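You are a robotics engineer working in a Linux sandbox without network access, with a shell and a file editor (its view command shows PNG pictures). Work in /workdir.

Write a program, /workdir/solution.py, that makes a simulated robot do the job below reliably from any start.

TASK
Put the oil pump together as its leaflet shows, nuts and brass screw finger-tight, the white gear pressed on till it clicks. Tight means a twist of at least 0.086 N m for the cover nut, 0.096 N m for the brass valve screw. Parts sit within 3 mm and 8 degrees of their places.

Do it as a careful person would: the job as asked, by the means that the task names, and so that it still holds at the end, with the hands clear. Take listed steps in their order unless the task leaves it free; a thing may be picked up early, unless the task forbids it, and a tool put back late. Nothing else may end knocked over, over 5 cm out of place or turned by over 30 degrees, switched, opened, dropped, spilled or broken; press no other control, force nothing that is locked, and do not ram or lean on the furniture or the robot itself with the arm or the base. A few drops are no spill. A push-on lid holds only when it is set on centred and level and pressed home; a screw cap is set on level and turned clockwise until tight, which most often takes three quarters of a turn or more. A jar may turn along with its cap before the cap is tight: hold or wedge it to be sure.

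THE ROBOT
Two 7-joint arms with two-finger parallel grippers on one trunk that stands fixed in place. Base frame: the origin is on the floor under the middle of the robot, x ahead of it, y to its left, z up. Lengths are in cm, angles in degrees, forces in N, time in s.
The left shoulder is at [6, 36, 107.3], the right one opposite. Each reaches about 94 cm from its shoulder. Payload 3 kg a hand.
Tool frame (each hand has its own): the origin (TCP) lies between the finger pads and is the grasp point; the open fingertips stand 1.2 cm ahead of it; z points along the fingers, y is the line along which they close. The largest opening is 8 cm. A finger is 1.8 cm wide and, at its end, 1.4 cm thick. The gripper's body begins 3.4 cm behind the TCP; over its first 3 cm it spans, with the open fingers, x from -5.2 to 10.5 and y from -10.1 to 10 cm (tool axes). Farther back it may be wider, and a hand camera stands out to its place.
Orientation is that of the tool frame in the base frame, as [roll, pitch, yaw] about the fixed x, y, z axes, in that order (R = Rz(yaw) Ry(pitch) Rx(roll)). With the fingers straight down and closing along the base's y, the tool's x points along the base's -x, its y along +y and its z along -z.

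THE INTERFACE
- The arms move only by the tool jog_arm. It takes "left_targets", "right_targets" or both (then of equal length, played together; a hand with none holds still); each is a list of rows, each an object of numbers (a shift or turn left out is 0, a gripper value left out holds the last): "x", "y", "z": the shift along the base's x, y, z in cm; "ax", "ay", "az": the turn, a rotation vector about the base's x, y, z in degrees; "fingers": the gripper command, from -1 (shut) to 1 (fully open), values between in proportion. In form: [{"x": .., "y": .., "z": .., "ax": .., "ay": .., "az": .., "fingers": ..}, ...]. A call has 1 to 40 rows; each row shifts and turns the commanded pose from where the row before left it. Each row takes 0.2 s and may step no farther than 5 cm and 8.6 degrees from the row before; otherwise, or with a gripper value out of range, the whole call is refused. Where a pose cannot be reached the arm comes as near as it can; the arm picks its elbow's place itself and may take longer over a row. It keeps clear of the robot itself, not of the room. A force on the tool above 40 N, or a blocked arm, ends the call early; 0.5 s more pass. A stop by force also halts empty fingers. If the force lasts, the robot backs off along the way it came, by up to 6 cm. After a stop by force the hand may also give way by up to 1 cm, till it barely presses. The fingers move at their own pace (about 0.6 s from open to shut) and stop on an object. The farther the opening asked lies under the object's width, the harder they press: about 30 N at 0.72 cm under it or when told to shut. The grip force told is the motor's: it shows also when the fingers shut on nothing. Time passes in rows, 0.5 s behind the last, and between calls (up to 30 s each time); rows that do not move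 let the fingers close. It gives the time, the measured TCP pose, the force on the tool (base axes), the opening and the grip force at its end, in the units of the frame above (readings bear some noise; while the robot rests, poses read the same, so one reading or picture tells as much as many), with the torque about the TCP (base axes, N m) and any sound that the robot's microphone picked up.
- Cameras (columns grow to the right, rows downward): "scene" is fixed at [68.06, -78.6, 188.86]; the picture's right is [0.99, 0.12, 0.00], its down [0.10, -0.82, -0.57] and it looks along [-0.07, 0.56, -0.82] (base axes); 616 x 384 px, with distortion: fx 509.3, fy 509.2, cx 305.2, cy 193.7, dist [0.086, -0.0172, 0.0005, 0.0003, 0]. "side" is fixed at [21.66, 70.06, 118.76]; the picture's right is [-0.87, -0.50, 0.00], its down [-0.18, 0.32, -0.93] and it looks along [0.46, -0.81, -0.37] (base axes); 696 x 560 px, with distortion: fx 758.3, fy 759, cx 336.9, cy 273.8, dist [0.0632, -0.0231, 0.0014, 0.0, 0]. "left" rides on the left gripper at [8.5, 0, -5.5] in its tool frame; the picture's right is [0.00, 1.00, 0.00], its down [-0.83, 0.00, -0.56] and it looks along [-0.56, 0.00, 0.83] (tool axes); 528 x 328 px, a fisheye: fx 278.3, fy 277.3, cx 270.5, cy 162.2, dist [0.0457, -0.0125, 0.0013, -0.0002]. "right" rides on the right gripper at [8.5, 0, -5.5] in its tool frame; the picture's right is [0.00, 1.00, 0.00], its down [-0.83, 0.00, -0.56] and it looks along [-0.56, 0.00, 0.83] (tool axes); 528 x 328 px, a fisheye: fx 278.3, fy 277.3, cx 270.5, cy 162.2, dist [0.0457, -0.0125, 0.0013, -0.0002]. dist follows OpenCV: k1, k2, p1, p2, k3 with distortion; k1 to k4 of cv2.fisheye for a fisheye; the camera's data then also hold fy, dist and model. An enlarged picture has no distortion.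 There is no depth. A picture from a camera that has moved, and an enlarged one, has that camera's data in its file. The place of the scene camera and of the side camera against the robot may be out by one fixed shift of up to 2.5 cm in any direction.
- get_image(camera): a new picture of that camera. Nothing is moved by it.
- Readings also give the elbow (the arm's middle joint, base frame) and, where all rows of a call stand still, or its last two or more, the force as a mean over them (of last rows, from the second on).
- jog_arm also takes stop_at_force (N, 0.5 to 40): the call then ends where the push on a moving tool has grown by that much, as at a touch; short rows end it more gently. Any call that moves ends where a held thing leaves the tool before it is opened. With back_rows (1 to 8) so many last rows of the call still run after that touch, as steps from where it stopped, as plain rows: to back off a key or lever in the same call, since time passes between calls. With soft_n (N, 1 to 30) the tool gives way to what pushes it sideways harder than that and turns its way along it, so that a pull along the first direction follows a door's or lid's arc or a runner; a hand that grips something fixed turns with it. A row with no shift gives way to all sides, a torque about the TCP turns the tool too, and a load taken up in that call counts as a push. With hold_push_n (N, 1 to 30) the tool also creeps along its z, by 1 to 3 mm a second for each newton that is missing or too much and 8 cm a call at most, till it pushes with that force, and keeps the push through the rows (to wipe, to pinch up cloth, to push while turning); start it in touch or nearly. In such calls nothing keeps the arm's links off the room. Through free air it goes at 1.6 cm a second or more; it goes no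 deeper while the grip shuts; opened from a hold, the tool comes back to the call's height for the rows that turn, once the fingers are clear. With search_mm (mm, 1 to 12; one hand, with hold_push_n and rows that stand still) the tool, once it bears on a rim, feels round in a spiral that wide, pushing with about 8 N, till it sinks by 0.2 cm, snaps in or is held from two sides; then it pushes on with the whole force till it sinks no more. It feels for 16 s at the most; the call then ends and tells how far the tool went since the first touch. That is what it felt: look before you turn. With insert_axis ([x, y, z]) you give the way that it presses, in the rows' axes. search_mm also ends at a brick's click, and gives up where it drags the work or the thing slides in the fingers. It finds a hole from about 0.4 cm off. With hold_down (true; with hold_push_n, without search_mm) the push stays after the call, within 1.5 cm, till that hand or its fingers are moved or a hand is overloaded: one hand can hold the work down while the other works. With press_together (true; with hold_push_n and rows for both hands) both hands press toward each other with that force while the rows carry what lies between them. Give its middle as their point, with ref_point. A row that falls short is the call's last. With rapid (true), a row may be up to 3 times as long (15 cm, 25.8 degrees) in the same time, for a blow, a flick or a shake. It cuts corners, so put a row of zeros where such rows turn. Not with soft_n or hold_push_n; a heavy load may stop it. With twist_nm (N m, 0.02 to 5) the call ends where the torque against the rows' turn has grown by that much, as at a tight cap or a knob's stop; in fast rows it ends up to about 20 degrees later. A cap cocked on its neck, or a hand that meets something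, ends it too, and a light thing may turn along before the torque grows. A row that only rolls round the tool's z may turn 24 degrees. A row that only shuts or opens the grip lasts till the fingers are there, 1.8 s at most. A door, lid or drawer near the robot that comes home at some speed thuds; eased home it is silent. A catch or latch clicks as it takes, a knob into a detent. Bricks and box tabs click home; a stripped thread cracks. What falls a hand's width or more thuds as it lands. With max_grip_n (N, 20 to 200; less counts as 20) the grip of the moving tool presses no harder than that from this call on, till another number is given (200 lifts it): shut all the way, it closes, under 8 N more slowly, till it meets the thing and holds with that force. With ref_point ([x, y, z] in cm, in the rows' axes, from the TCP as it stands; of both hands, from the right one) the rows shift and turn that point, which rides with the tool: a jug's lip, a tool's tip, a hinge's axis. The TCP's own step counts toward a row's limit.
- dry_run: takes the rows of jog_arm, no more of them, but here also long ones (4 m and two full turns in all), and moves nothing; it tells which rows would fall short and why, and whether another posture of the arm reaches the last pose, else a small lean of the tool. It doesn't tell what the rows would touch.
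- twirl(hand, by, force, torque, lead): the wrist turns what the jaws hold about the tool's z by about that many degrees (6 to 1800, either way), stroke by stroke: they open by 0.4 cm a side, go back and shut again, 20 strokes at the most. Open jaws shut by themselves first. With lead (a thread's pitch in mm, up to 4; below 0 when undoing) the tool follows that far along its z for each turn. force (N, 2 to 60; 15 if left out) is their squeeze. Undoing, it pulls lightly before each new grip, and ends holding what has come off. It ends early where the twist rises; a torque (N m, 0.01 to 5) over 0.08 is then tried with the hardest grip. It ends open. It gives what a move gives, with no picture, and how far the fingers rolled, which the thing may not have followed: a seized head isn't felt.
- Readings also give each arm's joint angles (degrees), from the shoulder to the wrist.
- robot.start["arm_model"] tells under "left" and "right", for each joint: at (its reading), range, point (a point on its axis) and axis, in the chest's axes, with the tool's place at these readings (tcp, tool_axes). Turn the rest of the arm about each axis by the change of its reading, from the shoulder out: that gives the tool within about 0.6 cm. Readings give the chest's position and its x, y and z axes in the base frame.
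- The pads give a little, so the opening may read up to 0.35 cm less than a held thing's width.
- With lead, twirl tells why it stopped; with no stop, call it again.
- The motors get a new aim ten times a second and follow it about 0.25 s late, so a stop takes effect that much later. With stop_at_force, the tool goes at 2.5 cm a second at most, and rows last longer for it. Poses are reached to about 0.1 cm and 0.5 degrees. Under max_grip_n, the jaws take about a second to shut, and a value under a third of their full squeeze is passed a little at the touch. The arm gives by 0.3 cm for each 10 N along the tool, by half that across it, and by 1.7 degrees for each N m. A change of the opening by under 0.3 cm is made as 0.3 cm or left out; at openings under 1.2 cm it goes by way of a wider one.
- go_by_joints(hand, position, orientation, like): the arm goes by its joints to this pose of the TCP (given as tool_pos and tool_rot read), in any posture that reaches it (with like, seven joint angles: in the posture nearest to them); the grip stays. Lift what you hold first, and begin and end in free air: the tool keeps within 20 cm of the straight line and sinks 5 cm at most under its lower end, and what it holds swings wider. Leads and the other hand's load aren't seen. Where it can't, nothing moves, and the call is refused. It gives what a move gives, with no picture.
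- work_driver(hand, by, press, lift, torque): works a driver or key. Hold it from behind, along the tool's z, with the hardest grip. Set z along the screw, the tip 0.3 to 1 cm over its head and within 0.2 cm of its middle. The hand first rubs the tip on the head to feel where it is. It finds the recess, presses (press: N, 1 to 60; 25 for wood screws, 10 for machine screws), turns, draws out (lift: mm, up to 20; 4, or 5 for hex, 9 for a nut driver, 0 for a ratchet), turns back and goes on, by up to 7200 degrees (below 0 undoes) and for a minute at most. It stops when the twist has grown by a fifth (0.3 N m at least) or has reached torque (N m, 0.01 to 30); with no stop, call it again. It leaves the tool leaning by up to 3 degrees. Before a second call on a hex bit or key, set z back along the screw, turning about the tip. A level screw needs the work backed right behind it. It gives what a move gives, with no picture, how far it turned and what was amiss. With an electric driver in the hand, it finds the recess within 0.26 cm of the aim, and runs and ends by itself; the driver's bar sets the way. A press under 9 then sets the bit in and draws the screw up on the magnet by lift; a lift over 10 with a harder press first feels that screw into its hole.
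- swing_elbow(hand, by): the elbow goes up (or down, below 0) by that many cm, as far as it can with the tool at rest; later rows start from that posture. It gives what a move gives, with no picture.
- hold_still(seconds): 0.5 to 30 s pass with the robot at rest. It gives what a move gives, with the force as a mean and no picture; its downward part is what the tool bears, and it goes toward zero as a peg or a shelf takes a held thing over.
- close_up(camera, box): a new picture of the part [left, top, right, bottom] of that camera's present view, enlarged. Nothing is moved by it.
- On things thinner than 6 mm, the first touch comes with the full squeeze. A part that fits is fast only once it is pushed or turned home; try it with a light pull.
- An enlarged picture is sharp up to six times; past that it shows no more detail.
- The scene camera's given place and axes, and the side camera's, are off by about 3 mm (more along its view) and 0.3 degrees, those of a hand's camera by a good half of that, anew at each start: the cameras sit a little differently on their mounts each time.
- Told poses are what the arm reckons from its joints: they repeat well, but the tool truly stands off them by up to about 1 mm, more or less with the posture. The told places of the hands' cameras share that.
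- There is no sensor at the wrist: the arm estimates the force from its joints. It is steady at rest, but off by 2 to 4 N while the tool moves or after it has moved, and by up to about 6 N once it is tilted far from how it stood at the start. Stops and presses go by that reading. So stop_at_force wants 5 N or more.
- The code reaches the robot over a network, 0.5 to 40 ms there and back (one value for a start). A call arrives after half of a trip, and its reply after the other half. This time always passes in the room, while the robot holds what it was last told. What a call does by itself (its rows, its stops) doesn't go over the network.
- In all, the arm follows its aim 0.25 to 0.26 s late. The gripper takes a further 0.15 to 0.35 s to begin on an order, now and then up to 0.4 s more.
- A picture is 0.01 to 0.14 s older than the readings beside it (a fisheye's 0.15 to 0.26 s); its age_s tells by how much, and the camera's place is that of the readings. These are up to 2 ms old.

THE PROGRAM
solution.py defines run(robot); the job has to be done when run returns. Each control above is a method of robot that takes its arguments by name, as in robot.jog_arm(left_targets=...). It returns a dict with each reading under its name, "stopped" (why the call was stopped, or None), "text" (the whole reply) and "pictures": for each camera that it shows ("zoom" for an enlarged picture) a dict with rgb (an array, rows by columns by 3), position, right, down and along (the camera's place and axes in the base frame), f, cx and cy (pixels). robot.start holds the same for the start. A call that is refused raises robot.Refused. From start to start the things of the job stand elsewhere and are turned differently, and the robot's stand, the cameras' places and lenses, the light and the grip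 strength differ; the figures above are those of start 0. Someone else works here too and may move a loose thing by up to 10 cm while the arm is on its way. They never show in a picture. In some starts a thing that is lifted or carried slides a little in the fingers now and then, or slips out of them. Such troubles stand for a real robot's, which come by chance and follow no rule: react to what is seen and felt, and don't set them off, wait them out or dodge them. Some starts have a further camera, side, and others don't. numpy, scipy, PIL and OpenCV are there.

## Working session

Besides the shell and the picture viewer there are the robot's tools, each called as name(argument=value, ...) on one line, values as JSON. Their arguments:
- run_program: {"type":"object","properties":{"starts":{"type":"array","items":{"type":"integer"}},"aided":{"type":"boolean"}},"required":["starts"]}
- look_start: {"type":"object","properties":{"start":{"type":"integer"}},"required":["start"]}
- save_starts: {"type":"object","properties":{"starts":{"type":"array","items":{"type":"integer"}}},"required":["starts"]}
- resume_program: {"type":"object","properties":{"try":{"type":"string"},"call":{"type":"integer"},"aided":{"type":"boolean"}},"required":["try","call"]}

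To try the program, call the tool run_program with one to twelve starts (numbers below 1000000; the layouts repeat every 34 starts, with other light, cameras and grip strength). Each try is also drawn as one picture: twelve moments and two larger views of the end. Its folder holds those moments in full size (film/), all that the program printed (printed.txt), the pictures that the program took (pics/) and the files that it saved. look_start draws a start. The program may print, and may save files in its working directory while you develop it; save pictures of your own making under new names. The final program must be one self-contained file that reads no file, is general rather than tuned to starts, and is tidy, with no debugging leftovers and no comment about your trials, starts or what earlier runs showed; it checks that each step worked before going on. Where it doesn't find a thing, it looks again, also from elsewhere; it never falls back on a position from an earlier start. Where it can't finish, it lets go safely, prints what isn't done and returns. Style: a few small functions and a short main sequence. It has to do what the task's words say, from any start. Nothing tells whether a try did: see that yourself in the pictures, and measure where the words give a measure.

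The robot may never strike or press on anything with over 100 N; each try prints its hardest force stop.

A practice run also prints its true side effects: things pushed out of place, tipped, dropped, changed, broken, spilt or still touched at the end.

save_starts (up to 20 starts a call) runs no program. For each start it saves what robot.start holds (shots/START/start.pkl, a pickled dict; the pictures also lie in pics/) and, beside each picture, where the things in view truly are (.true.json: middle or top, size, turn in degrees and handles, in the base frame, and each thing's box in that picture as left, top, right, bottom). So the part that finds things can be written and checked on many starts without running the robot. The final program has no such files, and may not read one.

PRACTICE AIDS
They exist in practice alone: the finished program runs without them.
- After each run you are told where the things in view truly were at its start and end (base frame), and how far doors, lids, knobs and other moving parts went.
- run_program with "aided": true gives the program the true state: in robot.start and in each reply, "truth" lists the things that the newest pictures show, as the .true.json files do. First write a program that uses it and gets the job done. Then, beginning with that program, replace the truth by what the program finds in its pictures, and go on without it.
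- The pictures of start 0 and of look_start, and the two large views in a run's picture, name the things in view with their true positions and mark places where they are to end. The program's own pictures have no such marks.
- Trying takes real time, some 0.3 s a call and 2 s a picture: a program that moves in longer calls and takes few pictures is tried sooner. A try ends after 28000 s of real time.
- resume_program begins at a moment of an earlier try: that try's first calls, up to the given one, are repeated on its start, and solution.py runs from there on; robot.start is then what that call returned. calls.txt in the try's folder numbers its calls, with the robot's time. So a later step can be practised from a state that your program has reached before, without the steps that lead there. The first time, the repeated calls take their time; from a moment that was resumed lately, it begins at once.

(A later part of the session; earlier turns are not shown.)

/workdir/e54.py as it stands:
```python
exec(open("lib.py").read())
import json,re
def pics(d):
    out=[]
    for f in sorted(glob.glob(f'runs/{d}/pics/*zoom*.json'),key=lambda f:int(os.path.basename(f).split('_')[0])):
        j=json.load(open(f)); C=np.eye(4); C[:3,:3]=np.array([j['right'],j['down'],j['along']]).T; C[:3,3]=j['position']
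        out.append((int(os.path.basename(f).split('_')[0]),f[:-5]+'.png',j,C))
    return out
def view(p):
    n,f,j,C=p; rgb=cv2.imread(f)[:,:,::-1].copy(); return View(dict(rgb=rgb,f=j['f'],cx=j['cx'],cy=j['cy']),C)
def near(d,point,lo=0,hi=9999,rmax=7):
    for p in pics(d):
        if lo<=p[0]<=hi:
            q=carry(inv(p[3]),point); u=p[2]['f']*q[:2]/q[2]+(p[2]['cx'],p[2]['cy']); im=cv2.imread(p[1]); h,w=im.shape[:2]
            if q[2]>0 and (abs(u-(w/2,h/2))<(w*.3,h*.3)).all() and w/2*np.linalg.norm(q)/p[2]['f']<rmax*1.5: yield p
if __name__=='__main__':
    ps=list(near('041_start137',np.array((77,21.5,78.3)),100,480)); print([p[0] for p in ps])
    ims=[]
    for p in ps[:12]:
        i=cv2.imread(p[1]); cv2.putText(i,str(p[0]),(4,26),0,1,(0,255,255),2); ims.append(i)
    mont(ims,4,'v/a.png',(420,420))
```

View /workdir/v/a.png

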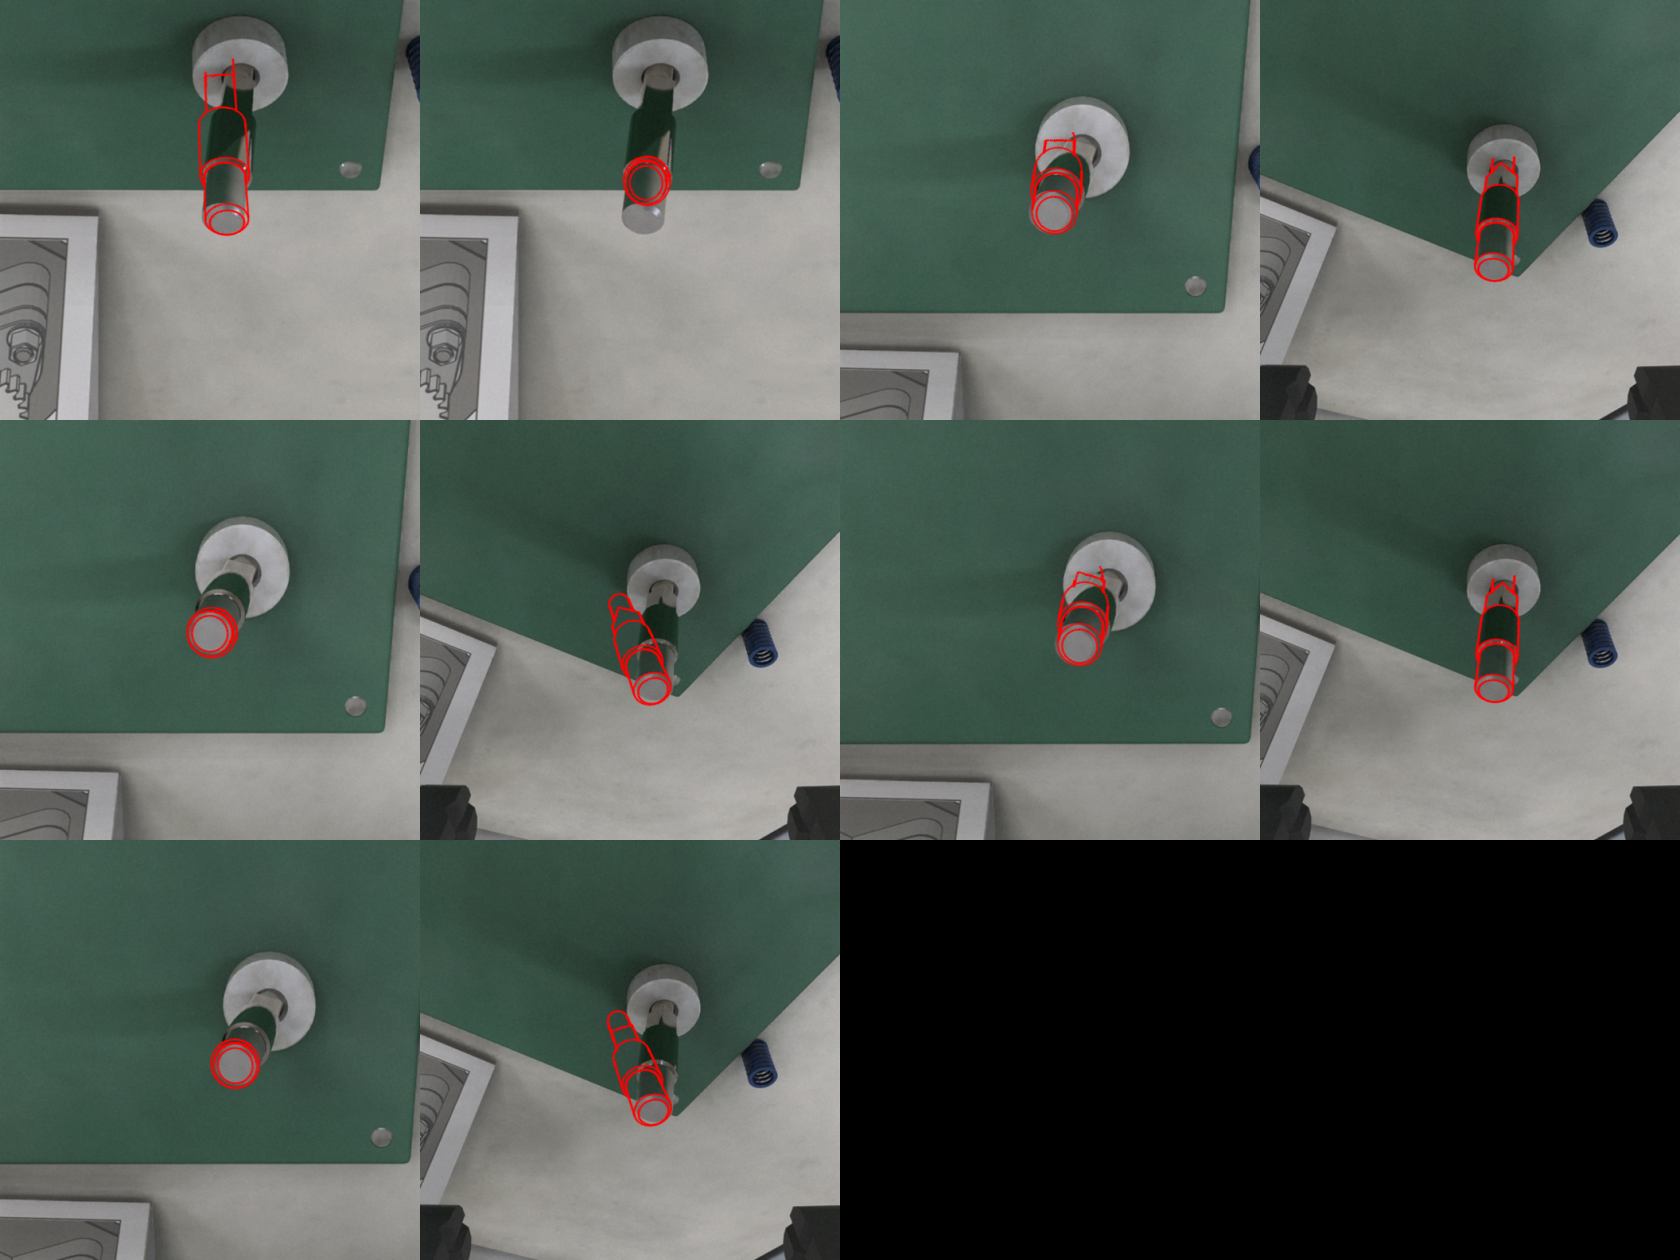

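```bash
cd /workdir && ls && wc -l src/* solution.py && cat fin.sh mk.sh && cat e55.py e56.py e57.py
```

```text
ba.py
base.py
build.py
clean_v1.txt
core.py
dev.py
e1.py
e10.py
e11.py
e12.py
e13.py
e14.py
e15.py
e16.py
e17.py
e18.py
e19.py
e2.py
e20.py
e21.py
e22.py
e23.py
e24.py
e25.py
e26.py
e27.py
e28.py
e29.py
e3.py
e30.py
e31.py
e32.py
e33.py
e34.py
e35.py
e36.py
e37.py
e38.py
e39.py
e4.py
e40.py
e41.py
e42.py
e43.py
e44.py
e45.py
e46.py
e47.py
e48.py
e49.py
e5.py
e50.py
e51.py
e52.py
e53.py
e54.py
e55.py
e56.py
e57.py
e6.py
e7.py
e8.py
e9.py
ed.py
fin.sh
fit1.py
fit2.py
fit3.py
fit4.py
lay.py
lg.sh
lib.py
log.txt
m.py
mk.sh
mont.py
mounts0.pkl
moves.txt
mv.sh
o1
o2
pics
r1.pkl
r2.pkl
rs.sh
runs
shots
showstarts.py
showstarts2.py
sm.sh
solution.py
src
src_old1
src_old2
src_old3
src_old4
src_old5
src_old6
src_old7
st.sh
start0
starts.txt
v
   201 src/a_geom.py
   199 src/b_vision.py
    64 src/c2_list.py
    41 src/c_parts.py
   141 src/d_motion.py
   166 src/e_bench.py
   243 src/f_plan.py
   507 src/g_job.py
    49 src/t1.py
    31 src/t2.py
    27 src/t3.py
    21 src/t4.py
    55 src/t5.py
    11 src/t6.py
    15 src/t7.py
    10 src/t8.py
    27 src/t_common.py
   139 src/t_dev.py
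  1554 solution.py
  3501 total
#!/bin/bash
cd /workdir; python3 build.py a_geom b_vision c_parts c2_list d_motion e_bench f_plan g_job; md5sum solution.py
#!/bin/bash
cd /workdir; python3 build.py a_geom b_vision c_parts c2_list d_motion e_bench f_plan g_job t_dev
[ -n "$1" ] && sed -i "s|^RESUME=None|RESUME='/workdir/$1'|" solution.py
[ -n "$Q" ] && sed -i "s|^QUICK=False|QUICK=True|" solution.py
[ -n "$MORE" ] && sed -i "s|^MORE=99|MORE=$MORE|" solution.py
[ -n "$CHAOS" ] && sed -i "s|^CHAOS=0|CHAOS=$CHAOS|" solution.py
true
[ -n "$TWICE" ] && sed -i "s|^TWICE=False|TWICE=True|" solution.py; true
exec(open("e54.py").read().split("if __name__")[0])
exec(open("e46.py").read().split("if __name__")[0].replace('exec(open("lib.py").read())',''))
D='041_start137'; PS={p[0]:p for p in pics(D)}
b,part,d=state('runs/040_start128/state_208.pkl')
for q in b.parts[3:]: q.pose=None
c=cv2.imread(f'runs/{D}/pics/002_left.png') if os.path.exists(f'runs/{D}/pics/002_left.png') else cv2.imread(f'runs/{D}/pics/000_left.png')
c=c[:,:,::-1].reshape(-1,3)+1.; white=np.median(c/c.mean(1,keepdims=True),0)
def V(n,w=8):
    v=view(PS[n]); v.rgb=np.uint8((v.rgb/white).clip(0,255)); v.covers=[(jaws(w),v.camera@inv(CAMERA))]+b.things(part); return v
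def spot(v): return v.point(np.array(v.rgb.shape[1::-1])/2,MAT+.05)
if __name__=='__main__':
  b.fixtures=[(HOLDER,pose((77,21.5,MAT)))]; part.pose=None
  ims=[]
  for n,n2 in((314,None),(385,395),(470,478)):
    v=V(n)
    for tipped in (False,True):
        s,T=b.match(part,v,spot(v),tipped); print(n,tipped,round(s,2),T is not None and P(T))
        if T is not None:
            ims.append(overlay(v,[(SHAFT,T)]))
            if n2:
                w=V(n2,7.7); middle=carry(T,SHAFT.middle)
                guesses = [pose(further * unit(middle - v.eye)) @ T for further in (0, -.6, .6, -1.2, 1.2)]
                anew = b.match(part, w, underside(SHAFT, T), True)[1]
                T2=best_fit(SHAFT,guesses+[anew]*(anew is not None),[v,w],LOOSE,.2)[1]
                print('    second',P(T2),[round(agreement(SHAFT,T2,x),2) for x in(v,w)],b.possible(part,T2)); ims.append(overlay(w,[(SHAFT,T2)]))
  mont(ims,4,'v/a.png',(420,420))
exec(open("e55.py").read().split("if __name__")[0])
b.fixtures=[(HOLDER,pose((76.95,21.55,MAT)))]; part.pose=None
for p in near(D,np.array((77,21.5,78.3)),100,900):
    v=V(p[0],8 if p[0] not in(146,149,245,248) else 1.7); t=time.time(); s,T=b.match(part,v,spot(v),False); print(p[0],round(s,2),P(T),carry(T,SHAFT.middle).round(2),'flats %.0f'%wrap(heading(b.flats(T,v)),90),'%.1fs'%(time.time()-t))
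exec(open("e55.py").read().split("if __name__")[0].replace("041_start137","041_start138"))
b,part,d=state('runs/038_start117/state_%s.pkl'%re.search(r'#(\d+).*==== step 2',open('runs/038_start117/log.txt').read())[1])
for q in b.parts[3:]: q.pose=None
ims=[]
for p in near(D,np.array((82,31.5,78.3)),0,200):
    v=V(p[0],1.7 if p[0]>100 else 8); T=best_fit(SHAFT,[pose((82,31.5,MAT))],[v],FLAT,.2)[1]; print(p[0],P(T),v.eye); T=T@spin(-heading(T))
    print('   ',' '.join('%.0f'%(100*agreement(SHAFT,T@spin(a),v)) for a in range(-42,45,6))); ims.append(overlay(v,[(SHAFT,T)])); ims.append(v.rgb[:,:,::-1].copy())
mont(ims,4,'v/a.png',(480,480))
```

```bash
cd /workdir && cat src/e_bench.py
```

```text
# ---------------------------------------------------------------- what is where on the bench

FLAT = (.5, .5, .03, .2, .2, 8)
LYING = (.3, .3, .03, 3, 3, 3)
LOOSE = (.3, .3, .3, 12, 12, 12)


def lay(shape, T, view, level):
    """Shifts the shape along the line of sight till its lowest point is at that level."""
    middle, low = carry(T, shape.middle), carry(T, shape.rims[:, :3])[:, 2].min()
    return pose(view.point(view.pixels(middle), middle[2] + level - low) - middle) @ T


def underside(shape, T):
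    """The point under the shape's middle, just above what it rests on."""
    return np.r_[carry(T, shape.middle)[:2], carry(T, shape.rims[:, :3])[:, 2].min() + .05]


def attitudes(part, tipped):
    """The ways that the part may be turned: standing, or else tipped in any direction."""
    if not tipped:
        return [spin(a) for a in range(0, part.period or 1, 6)]
    return [spin(toward) @ pose(turn=(0, down, 0)) @ spin(a) for down in range(15, 91 if part.two_way else 181, 15)
            for toward in np.linspace(0, 360, int(22 * np.sin(np.radians(down))) + 1, endpoint=False)
            for a in range(0, part.period or 1, 15 if down < 180 else 5)]


class Bench:
    def __init__(self):
        self.parts, self.fixtures = leaflet(), []
        self.mat = self.body = self.easel = None
        self.first = None    # where the body was first seen

    def locate(self, view):
        """Finds the green mat, the pump's body on it and the leaflet behind it; tells whether all are in sight."""
        points = lattice(np.arange(35, 105, .25), np.arange(-70, 70, .25), MAT)[:, :, 0]
        r, g, b = np.moveaxis(cv2.blur(view.sample(view.rgb, points), (3, 3)) + 1., 2, 0)
        green = cv2.morphologyEx(np.uint8((g > 1.22 * r) & (g > 1.04 * b)), cv2.MORPH_OPEN, np.ones((3, 3)))
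        labels = green * cv2.connectedComponents(cv2.dilate(green, np.ones((1, 61))))[1]    # joined across the pump
        region = points[labels == np.bincount(labels[green > 0], minlength=1).argmax()]
        middle, _, angle = cv2.minAreaRect(np.float32(region[:, :2]))
        slack = (1, 1, *FLAT[2:])
        mat_seen, mat = best_fit(PAD, [pose((*middle, MAT), (0, 0, wrap(angle, 90)))], [view], slack, .6)
        covered = PAD.contains(carry(inv(mat), points.reshape(-1, 3)), .1).reshape(green.shape) & (green == 0)
        widest = points.reshape(-1, 3)[depth(covered).argmax()]
        guesses = search(BODY, [pose(widest) @ spin(a) for a in range(0, 360, 6)], view, 4, .3)
        body_seen, body = best_fit(BODY, guesses[:3], [view], slack, .4)
        guesses = [mat @ pose((11, y, TABLE - MAT), (0, 0, a)) for y in range(-12, 13, 4) for a in (-4, 0, 4)]
        easel_seen, easel = best_fit(PRINT, search(PRINT, guesses, view, 2.5, .3)[:3], [view], slack, .4)
        found = min(mat_seen, body_seen, easel_seen) > .3
        if found:
            self.mat, self.body, self.easel = mat, body, easel
            self.first = body[:3, 3] if self.first is None else self.first
        return found

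    def place(self, part):
        return self.body @ part.pose if part.fitted else part.pose

    def things(self, *left_out):
        """The shapes and poses of all that is known; the mat, the leaflet and the body come first."""
        return [(PAD, self.mat), (EASEL, self.easel), (BODY, self.body)] + self.fixtures + [
            (p.shape, self.place(p)) for p in self.parts if p.pose is not None and p not in left_out]

    def adjust(self, view):
        """Corrects the places of the mat and the leaflet by a closer picture."""
        covers = view.covers
        view.covers = [cover for cover in covers if cover[0] not in (PAD, EASEL)]
        self.mat, self.easel = (refine(shape, T, [view], (.4, .4, .01, .05, .05, .4), .25)
                                for shape, T in ((PAD, self.mat), (PRINT, self.easel)))
        view.covers = covers

    def pump(self, left_out=None):
        """The body and the parts that are in it, with their poses in its frame."""
        return [(BODY, np.eye(4))] + [(p.shape, p.pose) for p in self.parts if p.fitted and p is not left_out]

    def find_body(self, views, left_out=None, coarse=.2):
        """Fits the pump to a picture; to two from different places also in height."""
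        members = self.pump(left_out)
        for view in views:
            view.covers = [(shape, T) for shape, T in view.covers
                           if not any(shape is s and apart(T, self.body @ C) < 1.5 for s, C in members)]
        pump = Assembly(members)
        body = refine(pump, self.body, views, (.5, .5, .15 if views[1:] else .01, .2, .2, 3), coarse)
        body = refine(pump, body, views[:1], (.1, .1, .03, .2, .2, 1), .08)
        if agreement(pump, body, views[0]) < .4:
            raise Trouble('the pump body is not where it was')
        self.body = body

    def spots(self, view, near, span, on_pump):
        """The places between two y where the picture shows something that is not known yet, the clearest first."""
        points = carry(self.mat, lattice(np.arange(-12.4, 28, .2), np.arange(-48, 48, .2), .05)[:, :, 0])
        if on_pump:
            relief = Relief([(shape, self.body @ T) for shape, T in self.pump()])
            points[..., 2] = relief.height(points).clip(MAT) + .05
        level = cv2.morphologyEx(points[..., 2], cv2.MORPH_GRADIENT, np.ones((2, 2))) < .2
        bare = np.uint8(level & view.sees(points.reshape(-1, 3)).reshape(level.shape))
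        bare = np.where(points[..., 2] > MAT + 2, cv2.erode(bare, np.ones((5, 5))), cv2.erode(bare, np.ones((9, 9))))
        strength = view.sample(view.corners(.35 * view.scale(near)), points) * bare
        peak = (strength == cv2.dilate(strength, np.ones((7, 7)))) & (strength > .2)
        peak &= (points[..., 1] > span[0]) & (points[..., 1] < span[1])
        spots = []
        for point in points[peak][np.argsort(-strength[peak])]:
            if all(np.linalg.norm(point - other) > 2.1 for other in spots):
                spots.append(point)
        return spots[:24]

    def possible(self, part, T):
        """Whether the part could be there: resting on something, and not inside anything."""
        middle, points = carry(T, part.shape.middle), carry(T, part.shape.rims[::5, :3])
        within = np.concatenate([middle + share * (points - middle) for share in (.9, .5)])
        things = [(shape, inv(C)) for shape, C in self.things(part) if shape not in (EASEL, HOLDER)]
        inside = [shape.contains(carry(back, within), -.25 if shape is PAD else 0).mean() for shape, back in things]
        borne = [shape.contains(carry(back, points - .3 * UP), .2).any() for shape, back in things]
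        if max(inside) > .03 or EASEL.contains(carry(inv(self.easel), [middle]), -.2)[0]:
            return False
        return any(borne) or abs(points[:, 2].min() - TABLE) < .5

    def match(self, part, view, spot, tipped):
        """How well the part fits what the picture shows near the spot, and in which pose."""
        shape, blur = part.shape, .06 + .02 * part.shape.size
        view.covers[1:] = self.things(part)
        levels = (TABLE, MAT) if spot[2] < MAT + .5 else (spot[2] - .05,)
        poses = [lay(shape, pose(spot) @ R @ pose(-shape.middle), view, levels[-1]) for R in attitudes(part, tipped)]
        known = [(p.shape, p.pose) for p in self.parts if p.pose is not None and not p.fitted and p is not part]
        taken = [view.patch(*thing) for thing in known + self.fixtures]
        taken.append(view.outline(Assembly(self.pump()), self.body))
        guesses = search(shape, poses, view, 1.5 + .45 * shape.size, blur, taken)
        fits = [(0, None)]
        if shape is SHAFT and not tipped:
            fits += [self.in_holder(T, view) for _, T in self.fixtures if view.shows(SHAFT, T) > .45]
        for T, level in product(guesses[:10 if tipped else 2], levels):
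            for slack in (LOOSE, LOOSE, LYING) if tipped else (FLAT,):
                T = refine(shape, lay(shape, T, view, level), [view], slack, 1.5 * blur if slack != LYING else .05)
                score = agreement(shape, T, view)
                if score < .2:
                    break
            if score > .3 and not tipped:
                score, T = best_fit(shape, [T], [view], FLAT, .04)
                if shape is SHAFT:
                    score = max(score - .12, (score + best_fit(HOLDER, [T], [view], FLAT)[0]) / 2)
            shown = view.shows(shape, T)
            if shown > .45 and view.tint(shape, T) == part.tint and self.possible(part, T):
                fits.append((score - .1 * (1 - shown), T))
        return max(fits, key=lambda fit: fit[0])

    @staticmethod
    def in_holder(holder, view):
        """The score and pose of the shaft in its holder, where it may lean."""
        guesses = [holder] + [holder @ pose(turn=(*6.5 * ray, 0)) for ray in RAYS[::45]]
        return best_fit(SHAFT, guesses, [view], (.07, .07, .03, 1, 1, 8), .12)

    def flats(self, T, view):
        """The shaft's pose with the turn that suits its mirror flats best; in doubt, square to the mat."""
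        turns = [T @ spin(heading(self.mat) - heading(T) + a) for a in range(0, 90, 6)]
        return max(turns, key=lambda C: agreement(SHAFT, C, view) + .03 * (C is turns[0]))

    def candidates(self, part, pictures, tipped):
        """The part's fits to close pictures of spots, each with its score and picture, the best first."""
        fits = []
        for view, spot in pictures:
            view.covers[1:] = self.things(part)
            if view.sees(spot[None])[0] and all(fit[0] < .65 for fit in fits):
                fits.append((*self.match(part, view, spot, tipped), view))
        return sorted((fit for fit in fits if fit[0] > .33), key=lambda fit: -fit[0])
```

```bash
cd /workdir && sed -i 's|open("e55.py").read().split("if __name__")\[0\]|open("e55.py").read().split("\\nif __name__")[0]|' e56.py e57.py && ./mk.sh && (timeout 280 python3 e56.py; timeout 280 python3 e57.py) 2>&1 | tail -50
```

```text
146 0.61 [77.   21.48 75.2 ] yaw 1.2 tilt 0.7 [77.03 21.47 78.32] flats 0 0.9s
149 0.63 [77.   21.48 75.16] yaw 1.3 tilt 0.9 [77.05 21.47 78.28] flats 0 1.0s
226 0.71 [77.03 21.54 75.2 ] yaw -2.4 tilt 0.5 [77.05 21.52 78.33] flats 0 0.9s
245 0.66 [77.   21.49 75.2 ] yaw -1.1 tilt 1.0 [77.06 21.49 78.32] flats 0 0.9s
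248 0.63 [77.01 21.48 75.16] yaw -0.1 tilt 0.8 [77.05 21.47 78.28] flats 0 1.0s
314 0.57 [76.96 21.56 75.2 ] yaw 3.4 tilt 7.4 [76.99 21.16 78.3 ] flats 0 0.9s
385 0.65 [77.02 21.56 75.2 ] yaw -7.4 tilt 7.0 [77.02 21.18 78.3 ] flats -12 0.9s
395 0.65 [76.98 21.57 75.18] yaw -15.7 tilt 6.5 [77.01 21.22 78.29] flats 0 0.9s
470 0.62 [77.04 21.57 75.2 ] yaw -5.4 tilt 7.1 [77.04 21.19 78.3 ] flats -12 1.1s
478 0.66 [77.01 21.55 75.19] yaw -16.1 tilt 6.4 [77.04 21.2  78.29] flats 0 1.0s
493 0.65 [76.99 21.52 75.19] yaw 0.9 tilt 6.4 [77.01 21.17 78.3 ] flats 0 0.8s
547 0.61 [76.98 21.55 75.2 ] yaw 5.2 tilt 7.1 [76.99 21.17 78.3 ] flats 0 0.8s
550 0.62 [76.96 21.56 75.19] yaw -22.5 tilt 7.1 [76.99 21.18 78.29] flats 0 0.7s
639 0.63 [76.96 21.57 75.19] yaw -21.3 tilt 7.1 [76.98 21.18 78.29] flats 0 1.0s
724 0.65 [77.01 21.62 75.2 ] yaw -0.1 tilt 7.5 [77.02 21.21 78.3 ] flats -12 0.9s
826 0.64 [76.99 21.61 75.2 ] yaw 0.4 tilt 7.4 [76.99 21.2  78.29] flats -12 1.1s
894 0.58 [76.97 21.56 75.2 ] yaw 2.5 tilt 7.3 [76.98 21.17 78.3 ] flats 0 1.4s
75 [81.88 31.33 75.2 ] yaw 0.4 tilt 0.1 [ 66.51  35.21 100.19]
    56 57 59 60 60 59 62 61 61 58 57 56 56 55 56
76 [81.88 31.34 75.2 ] yaw 0.9 tilt 0.1 [ 66.51  35.21 100.19]
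    57 58 58 59 60 60 61 60 60 59 57 55 56 56 56
141 [81.83 31.38 75.18] yaw 1.8 tilt 0.1 [72.44 31.41 89.47]
    53 54 54 54 56 57 59 60 59 57 55 55 53 53 53
144 [81.81 31.4  75.13] yaw 1.2 tilt 0.2 [72.49 31.55 85.45]
    51 53 53 54 57 58 59 60 60 56 54 53 53 53 52
```

```bash
cd /workdir && cat src/g_job.py
```

```text
# ---------------------------------------------------------------- moving about the bench and looking for the parts

class Scout:
    """Moves one hand at a time over the bench and keeps track of what is there."""

    def __init__(self, robot):
        self.hands = [Hand(robot, side) for side in ('left', 'right')]
        self.hand, self.bench = self.hands[1], Bench()
        self.load = self.held = self.gripped = None    # the part in the hand, its pose there and its width
        self.tries, self.mishaps = 0, (Trouble, robot.Refused, ValueError, cv2.error)
        for hand in self.hands:
            hand.fingers(8)
            hand.move(hand.home, step=4.5)
            hand.calibrate()

    def planner(self, part):
        return Planner(self.bench, part, self.hands, whim=self.tries)

    def use(self, hand):
        if hand is not self.hand:
            self.travel(self.hand.home)
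            self.hand = hand

    def travel(self, goal):
        """Goes up, across and down, no higher than it takes to clear everything."""
        hand = self.hand
        path = np.array([hand.pose] + glide(hand.pose, goal, 2))
        if self.bench.mat is not None:
            points = [PALM, finger_points(hand.width)]
            if self.load:
                points.append(carry(self.held, self.load.shape.rims[::5, :3]))
            gaps = Relief(self.bench.things(self.load)).gap(carry(path, np.concatenate(points)), 12)
            z = np.maximum(path[:, 2, 3], maximum_filter1d(path[:, 2, 3] + 1.2 - gaps, 3))
            path[:, 2, 3] = np.minimum(np.maximum.accumulate(z), np.maximum.accumulate(z[::-1])[::-1])
        if apart(path[0], hand.pose) > .1:
            hand.go(path[0], step=1.5)
        hand.go(*path[1:], *[goal] * bool(apart(path[-1], goal) > .1))
        hand.raise_elbow()
        if apart(hand.pose, goal) > .5:
            raise Trouble(f'the {hand.side} hand falls short of its goal')

    def approach(self, part, tools, width, above=0, costs=0):
        """Brings a hand, opened for this width, above the handiest of these poses near the part. Gives that pose."""
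        costs = costs + self.planner(part).effort(tools, width) + [[2 * (hand is not self.hand)] for hand in self.hands]
        h, k = np.unravel_index(costs.argmin(), costs.shape)
        if np.isinf(costs[h, k]):
            raise Trouble(f'there is no way to get at the {part.name}')
        self.use(self.hands[h])
        self.hand.fingers(width + PLAY)
        self.travel(raised(tools[k], above))
        return tools[k]

    def look(self, point, radius, *left_out):
        return self.hand.look(point, radius, self.bench.things(self.load, *left_out))

    def scan(self, aside, back=0):
        """A picture of a stretch of the bench from above its front edge, and the point in its middle."""
        tool, middle = viewpoint(carry(self.bench.mat, (back - 11, aside, 25))), carry(self.bench.mat, (2, aside, 0))
        self.use(max(self.hands, key=lambda hand: hand.spare(tool)))
        self.hand.fingers(8)
        self.travel(pose((min(self.hand.spare(tool) - 2, 0) * 1.3, 0, 0)) @ tool)
        return self.look(middle, 18), middle

    def overview(self):
        """Finds the mat, the pump's body and the leaflet, first from afar and then from close by."""
        for y in (-6, 10, -22, 2):
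            self.travel(viewpoint((40, y, 113), 0, 8))
            if self.bench.locate(self.hand.look((72, y, MAT), 45)):
                self.bench.adjust(self.scan(0)[0])
                return self.bench.find_body([self.look(self.bench.body[:3, 3], 10)], coarse=.5)
        raise Trouble('the mat, the pump body or the leaflet is not in sight')

    def survey(self):
        """Looks for all loose parts anew, from other places for each try and again if one is missing."""
        bench = self.bench
        loose = sorted((part for part in bench.parts if not part.fitted), key=lambda part: -part.shape.size)
        for part in loose:
            part.pose = None
        for attempt in (self.tries, self.tries + 1):
            back, aside = ((0, 0), (5, 4), (-5, -5), (9, -3))[attempt % 4]
            pictures = []
            for y in (-10, -30, 10, 30):
                view, middle = self.scan(aside + y, back)
                span = middle[1] + np.array((-30 if y == -30 else -12, 30 if y == 30 else 12))
                pictures += [(self.look(spot, 6), spot) for spot in bench.spots(view, middle, span, attempt > 0)]
            self.identify(loose, pictures)
            if all(part.pose is not None for part in loose):
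                break

    def identify(self, loose, pictures):
        """Finds the loose parts. The plain plunger resembles a piece of almost anything, so it comes last."""
        for plain, tipped, part in product((False, True), (False, True), loose):
            if part.pose is None and (part.shape is PLUNGER) == plain:
                fits, least = self.bench.candidates(part, pictures, tipped), .55
                if tipped:
                    least = .28 if part.tint else .36
                    fits = sorted(fits + self.bench.candidates(part, pictures, False)[:1], key=lambda fit: -fit[0])
                for score, T, view in fits[:5]:
                    if tipped:
                        score, T, view = self.second_look(part, T, view)
                    if score > least:
                        least, part.pose, part.view = score, T, view
                    if least > .55:
                        break
                if part.shape is SHAFT and part.pose is not None and not (tipped or self.bench.fixtures):
                    self.bench.fixtures = [(HOLDER, part.pose)]

    def second_look(self, part, T, first):
        """Checks a doubtful fit from close by and from another side."""
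        middle = carry(T, part.shape.middle)
        tools = np.array([tool_at(middle + (0, 0, up), yaw, lean)
                          for yaw, lean, up in product(range(-90, 91, 15), (-10, 0, 10, 20), (7, 12))])
        alike = unit(carry(tools, CAMERA[:3, 3:].T)[:, 0] - middle) @ unit(first.eye - middle)
        try:
            self.approach(part, tools, 7, costs=20 * np.abs(alike - .88) + (tools[:, 2, 3] - middle[2]) / 2)
        except Trouble:
            return 0, T, first
        view = self.look(middle, 3 + part.shape.size / 2, part)
        guesses = [pose(further * unit(middle - first.eye)) @ T for further in (0, -.6, .6, -1.2, 1.2)]
        anew = self.bench.match(part, view, underside(part.shape, T), True)[1]
        T = best_fit(part.shape, guesses + [anew] * (anew is not None), [first, view], LOOSE, .2)[1]
        return min(agreement(part.shape, T, v) for v in (first, view)) * self.bench.possible(part, T), T, view

    def inspect(self, part):
        """Finds the part again from where the hand is now; tells whether it lies as was thought."""
        old, shape = part.pose, part.shape
        view, spot = self.look(carry(old, shape.middle), 2.5 + shape.size / 2, part), underside(shape, old)
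        self.bench.adjust(view)
        fits = [self.bench.match(part, view, spot, False)]
        for earlier in [[]] + [[part.view]] * bool(part.view):
            T = best_fit(shape, [old], earlier + [view], LOOSE if tilt(old) > 5 else FLAT, .2)[1]
            fits.append(((agreement(shape, T, view) + .15 * len(earlier)) * self.bench.possible(part, T), T))
        if max(score for score, _ in fits) < .5:
            fits.append(self.bench.match(part, view, spot, True))
        score, T = max(fits, key=lambda fit: fit[0])
        if score > .45 and shape is SHAFT:
            T = self.bench.flats(T, view)
        part.pose, part.view = part.alike(T, old) if score > .45 else None, view
        if part.pose is None:
            raise Trouble(f'the {part.name} is not where it was')
        return apart(old, part.pose) < .8


# ---------------------------------------------------------------- handling the parts

class Fitter(Scout):
    def take(self, part):
        """Picks the part up, and gives the plan that the grasp was chosen for."""
        for _ in range(6):
            plan = self.planner(part).fetch()
            self.use(plan.hand)
            self.hand.fingers(plan.width + PLAY)
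            self.travel(hover(part.pose @ plan.grasp, 4))
            if self.inspect(part) and self.planner(part).allows(plan):
                if plan.width != SHUT:
                    self.grasp(part, plan)
                    return plan
                self.drag(part, plan)
        raise Trouble(f'the {part.name} can not be got hold of')

    def drag(self, part, plan):
        hand, tool, shift = self.hand, part.pose @ plan.grasp, (plan.goal - part.pose)[:3, 3] * (1, 1, 0)
        hand.go(raised(tool, 1), step=1)
        hand.move(raised(tool, -.3), step=.12, stop_at_force=6)
        pressed = raised(hand.pose, -.15)
        hand.move(pressed, pose(shift) @ pressed, step=.3, stop_at_force=18)
        hand.go(raised(hand.pose, 2.5), step=.5)
        part.pose, part.view = pose(shift / 2) @ part.pose, None    # it may have lagged behind

    def grasp(self, part, plan):
        hand, shape, tool = self.hand, part.shape, part.pose @ plan.grasp
        hand.go(hover(tool, 3), step=1)
        touched = not hand.move(tool, step=.4, stop_at_force=8) or hand.pose[2, 3] > tool[2, 3] + .12
        if touched:
            hand.go(raised(hand.pose, .1), free=False)
        if hand.pose[2, 3] > tool[2, 3] + .45:
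            raise Trouble(f'something is in the way of the {part.name}')
        T, view = part.pose, self.look(carry(part.pose, shape.middle), 1.5 + shape.size / 2, part)
        if view.shows(shape, T) > .45:
            rocking = .3 if tilt(T) < 5 else 3
            T = best_fit(shape, [T], [part.view, view], (.2, .2, .15, rocking, rocking, 3))[1]
            if best_fit(shape, [T], [view], (.05, .05, .05, 1, 1, 1), .05)[0] < .4:
                raise Trouble(f'the {part.name} is not between the fingers')
        tool = T @ plan.grasp
        hand.settle(raised(tool, touched * max(hand.pose[2, 3] - tool[2, 3], 0)), .1)
        self.close(hand, part, T, plan.width)
        hand.go(raised(hand.pose, 2.5), step=1)

    def close(self, hand, part, T, width):
        """Shuts the fingers on the part, which is at that pose."""
        hand.fingers(0, max_grip_n=part.grip)
        if not .68 * width < hand.width < width + .25:
            raise Trouble(f'the fingers did not close on the {part.name} as they should')
        self.hand, self.load, self.held, self.gripped = hand, part, inv(hand.pose) @ T, hand.width
        part.pose, part.view = T, None

    def let_go(self):
        """Opens the fingers a little and rises clear."""
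        self.load = None
        self.hand.go(raised(self.hand.pose, 3), step=1, opening=self.hand.width + PLAY)

    def lower(self, level):
        """Goes straight down to that level, and on after a touch while that gets it further. Gives what is left."""
        hand = self.hand
        for _ in range(5):
            before = hand.pose[2, 3]
            there = hand.move(raised(hand.pose, level - before), step=.12, stop_at_force=6)
            if there or before - hand.pose[2, 3] < .06:
                break
        return hand.pose[2, 3] - level

    def stir(self):
        """Goes round a small circle with a light push, to get off a rim."""
        pushed = raised(self.hand.pose, -.15)
        self.hand.move(pushed, *[pose((*.12 * ray, 0)) @ pushed for ray in RAYS[::45]], pushed, stop_at_force=15)

    def set_down(self, goal):
        part, hand = self.load, self.hand
        self.travel(raised(goal, 1.5) @ inv(self.held))
        self.lower(hand.pose[2, 3] - 1.5)
        T = hand.pose @ self.held
        upright = (abs(T[2, 2]) if part.two_way else T[2, 2]) > .7
        part.pose = pose((*carry(T, part.shape.middle)[:2], MAT), (0, 0, heading(T))) if upright else T
        self.let_go()

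    def hand_over(self, part):
        """Passes a part that is held from below to the other hand, the two facing each other. Gives a place for it."""
        giver, (hold, width) = self.hand, part.holds[0]
        taker = next(hand for hand in self.hands if hand is not giver)
        meeting = pose((self.bench.mat[0, 3] - 5, 0, MAT + 20), (-90 * giver.sign, 0, 0)) @ DOWN
        ways = [grip(hold + .15, yaw, 0) for yaw in range(0, 360, 15)]
        grasp = max(ways, key=lambda G: (meeting @ self.held @ G)[2, 0])
        goal = self.planner(part).put_away(taker, grasp, width)
        self.travel(meeting)
        T = giver.pose @ self.held
        try:
            taker.go(T @ raised(grasp, 12), T @ raised(grasp, 2), opening=width + 2 * PLAY)
            taker.move(T @ grasp, step=.3, stop_at_force=8)
            self.close(taker, part, T, width)
            part.pose = goal
        finally:
            idle = taker if self.hand is giver else giver
            idle.go(idle.pose @ pose((0, 0, -12)), idle.home, opening=idle.width + 2 * PLAY)
            idle.raise_elbow()
        return goal

    def watch(self, earlier=()):
        """Sees how the part sits in the hand, and where the body is below it."""
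        shape, hand, slack = self.load.shape, self.hand, (.15, .15, .01, 3, 1, 1)
        view = self.look((carry(self.bench.body, (*self.load.seat[:2], self.load.mouth)) + hand.pose[:3, 3]) / 2, 5.5)
        fits = [best_fit(shape, [hand.pose @ self.held], [view], slack, .15, view.camera)]
        was, now = carry(hand.pose @ self.held, shape.middle), carry(fits[0][1], shape.middle)
        upward = UP - unit(now - view.eye) * unit(now - view.eye)[2]
        slide = (now - was) @ upward / max(upward @ upward, .1)
        if abs(slide) > .13:    # a shift in the picture may be a slide up or down in the fingers
            slid = pose(view.point(view.pixels(now), was[2] + slide) - now) @ fits[0][1]
            fits.append(best_fit(shape, [slid], [view], slack, .05, view.camera))
        score, T = max(fits, key=lambda fit: fit[0])
        if score < .35:
            raise Trouble(f'the {self.load.name} has slipped')
        self.held = inv(hand.pose) @ T
        view.covers.append((shape, T))
        self.bench.find_body([view, *earlier])
        return view

    def put_in(self, part, seat):
        """Lines the part up over its place by sight and lowers it in."""
        hand, bench = self.hand, self.bench

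        def tool(height):
            return bench.body @ raised(seat, part.mouth + height - part.seat[2]) @ inv(self.held)

        for aside in (0, .1, -.1):
            self.travel(tool(3.5))
            above = [self.watch()]
            for height in (1.7, .6):
                hand.go(tool(height), step=.4, stop_at_force=8)
                self.watch(above)
            hand.settle(pose(carry(spin(heading(hand.pose @ DOWN)), (aside, 0, 0))) @ tool(.25), .035)
            beyond = 0 if part.two_way else .3
            level = tool(part.entered - part.mouth - beyond)[2, 3]
            if self.lower(level) < beyond + .2:
                return
            self.stir()
            if self.lower(level) < beyond + .2:
                return
            hand.go(raised(hand.pose, 2), step=.5)
        raise Trouble(f'the {part.name} does not go in')

    def press(self, part):
        """Pushes the part on, a little more each time, till it clicks."""
        hand = self.hand
        for _ in range(14):
            stopped = not hand.move(raised(hand.aim, -.15), free=False)
            part.clicked = 'snap' in str(hand.reply.get('heard'))
            if stopped or part.clicked:
                break
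        hand.move(hand.pose, free=False)
        if not part.clicked:
            raise Trouble(f'the {part.name} does not click')

    def turn(self, part, angle, **options):
        """Turns the nut or screw clockwise along its thread."""
        hand, body = self.hand, self.bench.body
        sunk = raised(part.pose, -min(part.pitch * angle / 360, part.pose[2, 3] - part.seat[2])) @ spin(-angle)
        hand.go(body @ sunk @ inv(body @ part.pose) @ hand.aim, free=False, max_grip_n=part.grip, **options)
        part.pose = sunk
        if hand.width < .75 * part.holds[0][1]:
            raise Trouble(f'the {part.name} is not between the fingers')

    def resists(self, part, angle):
        """Grips the flats and turns by small steps. Tells whether the part is so tight that it spreads the jaws,
        which takes a twist of about 0.14 N m."""
        hand = self.hand
        hand.fingers(0, max_grip_n=part.grip)
        flats = hand.width
        if flats >= part.holds[0][1]:
            part.pose = part.pose @ spin(17)    # the jaws met its corners
            return False
        for step in np.diff(np.r_[0:angle - 5:20, angle]):
            before = part.pose
            self.turn(part, step)
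            if hand.width > flats + .08:
                part.pose = before
                return True
        return False

    def measure(self, part, earlier=()):
        """Sees where the body is and how the part sits in it. Gives the picture and whether the part shows in it."""
        bench = self.bench
        view = self.look(carry(bench.place(part), part.shape.middle), 5)
        bench.find_body([view, *earlier], part)
        covers, view.covers = view.covers, view.covers[:1] + bench.things(part)
        guesses = [bench.body @ raised(part.pose, z - part.pose[2, 3]) @ spin(turned)
                   for z in (part.pose[2, 3], part.seat[2]) for turned in ((0, 20, -20) if part.pitch else (0,))]
        slack = (.03, .03, .3, .3, .3, 8) if part.pitch else (.07, .07, .3, 1, 1, 8)
        fits = [refine(part.shape, T, [view], slack) for T in guesses]
        score, T = max(((agreement(part.shape, T, view), inv(bench.body) @ T) for T in fits), key=lambda fit: fit[0])
        view.covers = covers
        if score > .45:
            part.pose = pose((*part.seat[:2], T[2, 3])) @ spin(heading(T))
        return view, score > .45

    def draw_near(self, screw):
        """Slides the pump a little way toward the robot by its valve, unless a hand can stand upright over that."""
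        bench, valve = self.bench, pose(carry(self.bench.body, (*VALVE, 0)))
        upright = valve @ tool_at((0, 0, TOWER + 2), 0)
        nearest = max(self.hands, key=lambda hand: hand.spare(upright))
        shift = (bench.first + 3.5 * unit(nearest.shoulder - bench.first) - bench.body[:3, 3]) * (1, 1, 0)
        if nearest.spare(upright) < 1 < np.linalg.norm(shift):
            tools = valve @ np.array([grip(TOWER - 1.3, *way) for way in product(range(-90, 91, 5), range(0, 36, 5))])
            tool = self.approach(screw, tools, 2.75, 4)
            self.hand.go(tool, step=.4, stop_at_force=8)
            self.hand.fingers(0, max_grip_n=200)
            self.hand.go(pose(shift) @ self.hand.pose, step=.25)
            self.let_go()
            self.overview()

    def tighten(self, part):
        """Turns the nut or screw on, stroke by stroke, till it has twice been found tight."""
        hand, grasp, first, last = self.planner(part).strokes()
        opening, tight = part.holds[0][1] + PLAY, 0

        def yaw():
            return first - (first - heading(self.bench.place(part)) - 30) % 60

        def start():
            return pose(self.bench.place(part)[:3, 3]) @ spin(yaw()) @ grasp

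        def far():
            return part.pose[2, 3] > part.seat[2] + .08

        self.use(hand)
        hand.fingers(opening)
        self.travel(raised(start(), 4))
        above = self.measure(part)[0]
        hand.go(raised(start(), 1.5), step=1)
        if not self.measure(part, [above])[1]:
            return
        hand.go(raised(start(), 1.2), start(), step=.3, stop_at_force=8)
        for _ in range(22):
            hand.settle(start(), .05)
            if not far():
                tight += self.resists(part, yaw() - last)
                if tight == 2:
                    return self.let_go()
                hand.go(start(), free=False, opening=opening)
            for _ in range(400 // (first - last)):
                if far():
                    self.turn(part, yaw() - last, opening=0)
                    hand.go(start(), free=False, opening=opening)
            self.measure(part)
        raise Trouble(f'the {part.name} does not get tight')

    def peer(self, part):
        """Looks down the valve's bore. Tells whether the plunger hides its black floor, or the spring is in it."""
        bench = self.bench
        eye = carry(bench.body, (*VALVE, 19))
        self.approach(part, np.array([viewpoint(eye, *way) for way in product(range(-150, 151, 15), (-15, -25))]), 3)
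        view = self.look(carry(bench.body, (*VALVE, TOWER)), 5)
        bench.find_body([view], part)
        rings = np.array([np.c_[r * RAYS + VALVE, np.full(360, z)] for r, z in ((.2, 3.2), (.53, 5.1), (.95, TOWER))])
        floor, wall, top = np.median(view.sample(view.rgb, carry(bench.body, rings)), 1) + 1
        return wall[2] / top[2] > 1.25 * wall[0] / top[0] if part.shape is SPRING else floor.sum() > .12 * top.sum()

    def confirm(self, part):
        """Looks, if need be from several sides, whether the part is in its place."""
        if part.sinks:
            return self.peer(part)
        above = self.bench.place(part)[:3, 3] + (0, 0, 8)
        for yaw in (0, -60, 60):
            with suppress(Trouble):
                ways = product((yaw, yaw - 15, yaw + 15), range(-10, 41, 10))
                self.approach(part, np.array([tool_at(above, *way) for way in ways]), 3)
                part.view, seen = self.measure(part)
                if seen:
                    return True
        return False

    def check(self, part):
        """Sees that the part is down on its seat."""
        seen = not part.sinks and self.measure(part)[1]
        if not ((seen or self.confirm(part)) and part.down):
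            raise Trouble(f'the {part.name} is not down on its seat')
        part.pose[2, 3] = part.seat[2]

    def fetch(self, part):
        """Takes the part up so that it can go in, if need be by way of the mat. Gives its pose at the seat."""
        for _ in range(5):
            plan = self.take(part)
            if plan.direct:
                return plan.goal
            self.set_down(self.hand_over(part) if plan.goal is None else plan.goal)
        raise Trouble(f'the {part.name} can not be taken so that it goes in')

    def fit(self, part):
        """One try at a step of the leaflet."""
        if part.pose is None:
            raise Trouble(f'the {part.name} is not in sight')
        if not part.fitted:
            seat = self.fetch(part)
            self.put_in(part, seat)
            if part.shape is GEAR:
                self.press(part)
            part.pose, part.fitted = raised(seat, part.entered - part.seat[2]), True
            if part.pitch:
                self.turn(part, 30)
            self.let_go()
        if part.shape is SCREW:
            self.draw_near(part)
        if part.pitch:
            self.tighten(part)
        self.check(part)

    def release(self):
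        """Puts back what the hand still carries, and lets go. What it lost over its place may have fallen in."""
        hand, part = self.hand, self.load
        hand.rest()
        if part and not part.fitted:
            if hand.width > .7 * self.gripped:
                hand.go(raised(hand.pose, 3), step=.5)
                return self.set_down(part.pose)
            T = inv(self.bench.body) @ hand.pose @ self.held
            if np.hypot(*T[:2, 3] - part.seat[:2]) < 2:
                part.pose, part.fitted = pose((*part.seat[:2], part.entered)) @ spin(heading(T)), True
        self.let_go()

    def recover(self, part):
        """Gets ready for a try, trusting nothing that was seen before."""
        if self.tries:
            self.release()
        self.overview()
        if not (part.fitted and self.confirm(part)):
            part.fitted = False
            self.survey()
        elif not part.down and not part.pitch:
            part.pose, part.fitted = self.bench.place(part), False    # it has to come off again

    def complete(self, part):
        """Does a step of the leaflet, with new tries after any trouble; tells whether it is done."""
        for self.tries in range(8):
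            try:
                if self.tries or part.pose is None:
                    self.recover(part)
                self.fit(part)
                return True
            except self.mishaps as trouble:
                print(f'{part.name}: {trouble}')
        return False

    def withdraw(self):
        for act in (self.release, lambda: self.travel(self.hand.home)):
            try:
                act()
            except self.mishaps as trouble:
                print(trouble)


def run(robot):
    fitter = Fitter(robot)
    undone = list(fitter.bench.parts)
    while undone and fitter.complete(undone[0]):
        undone.pop(0)
    fitter.withdraw()
    print('Not done: ' + ', '.join(part.name for part in undone) if undone else 'The oil pump is assembled.')
```

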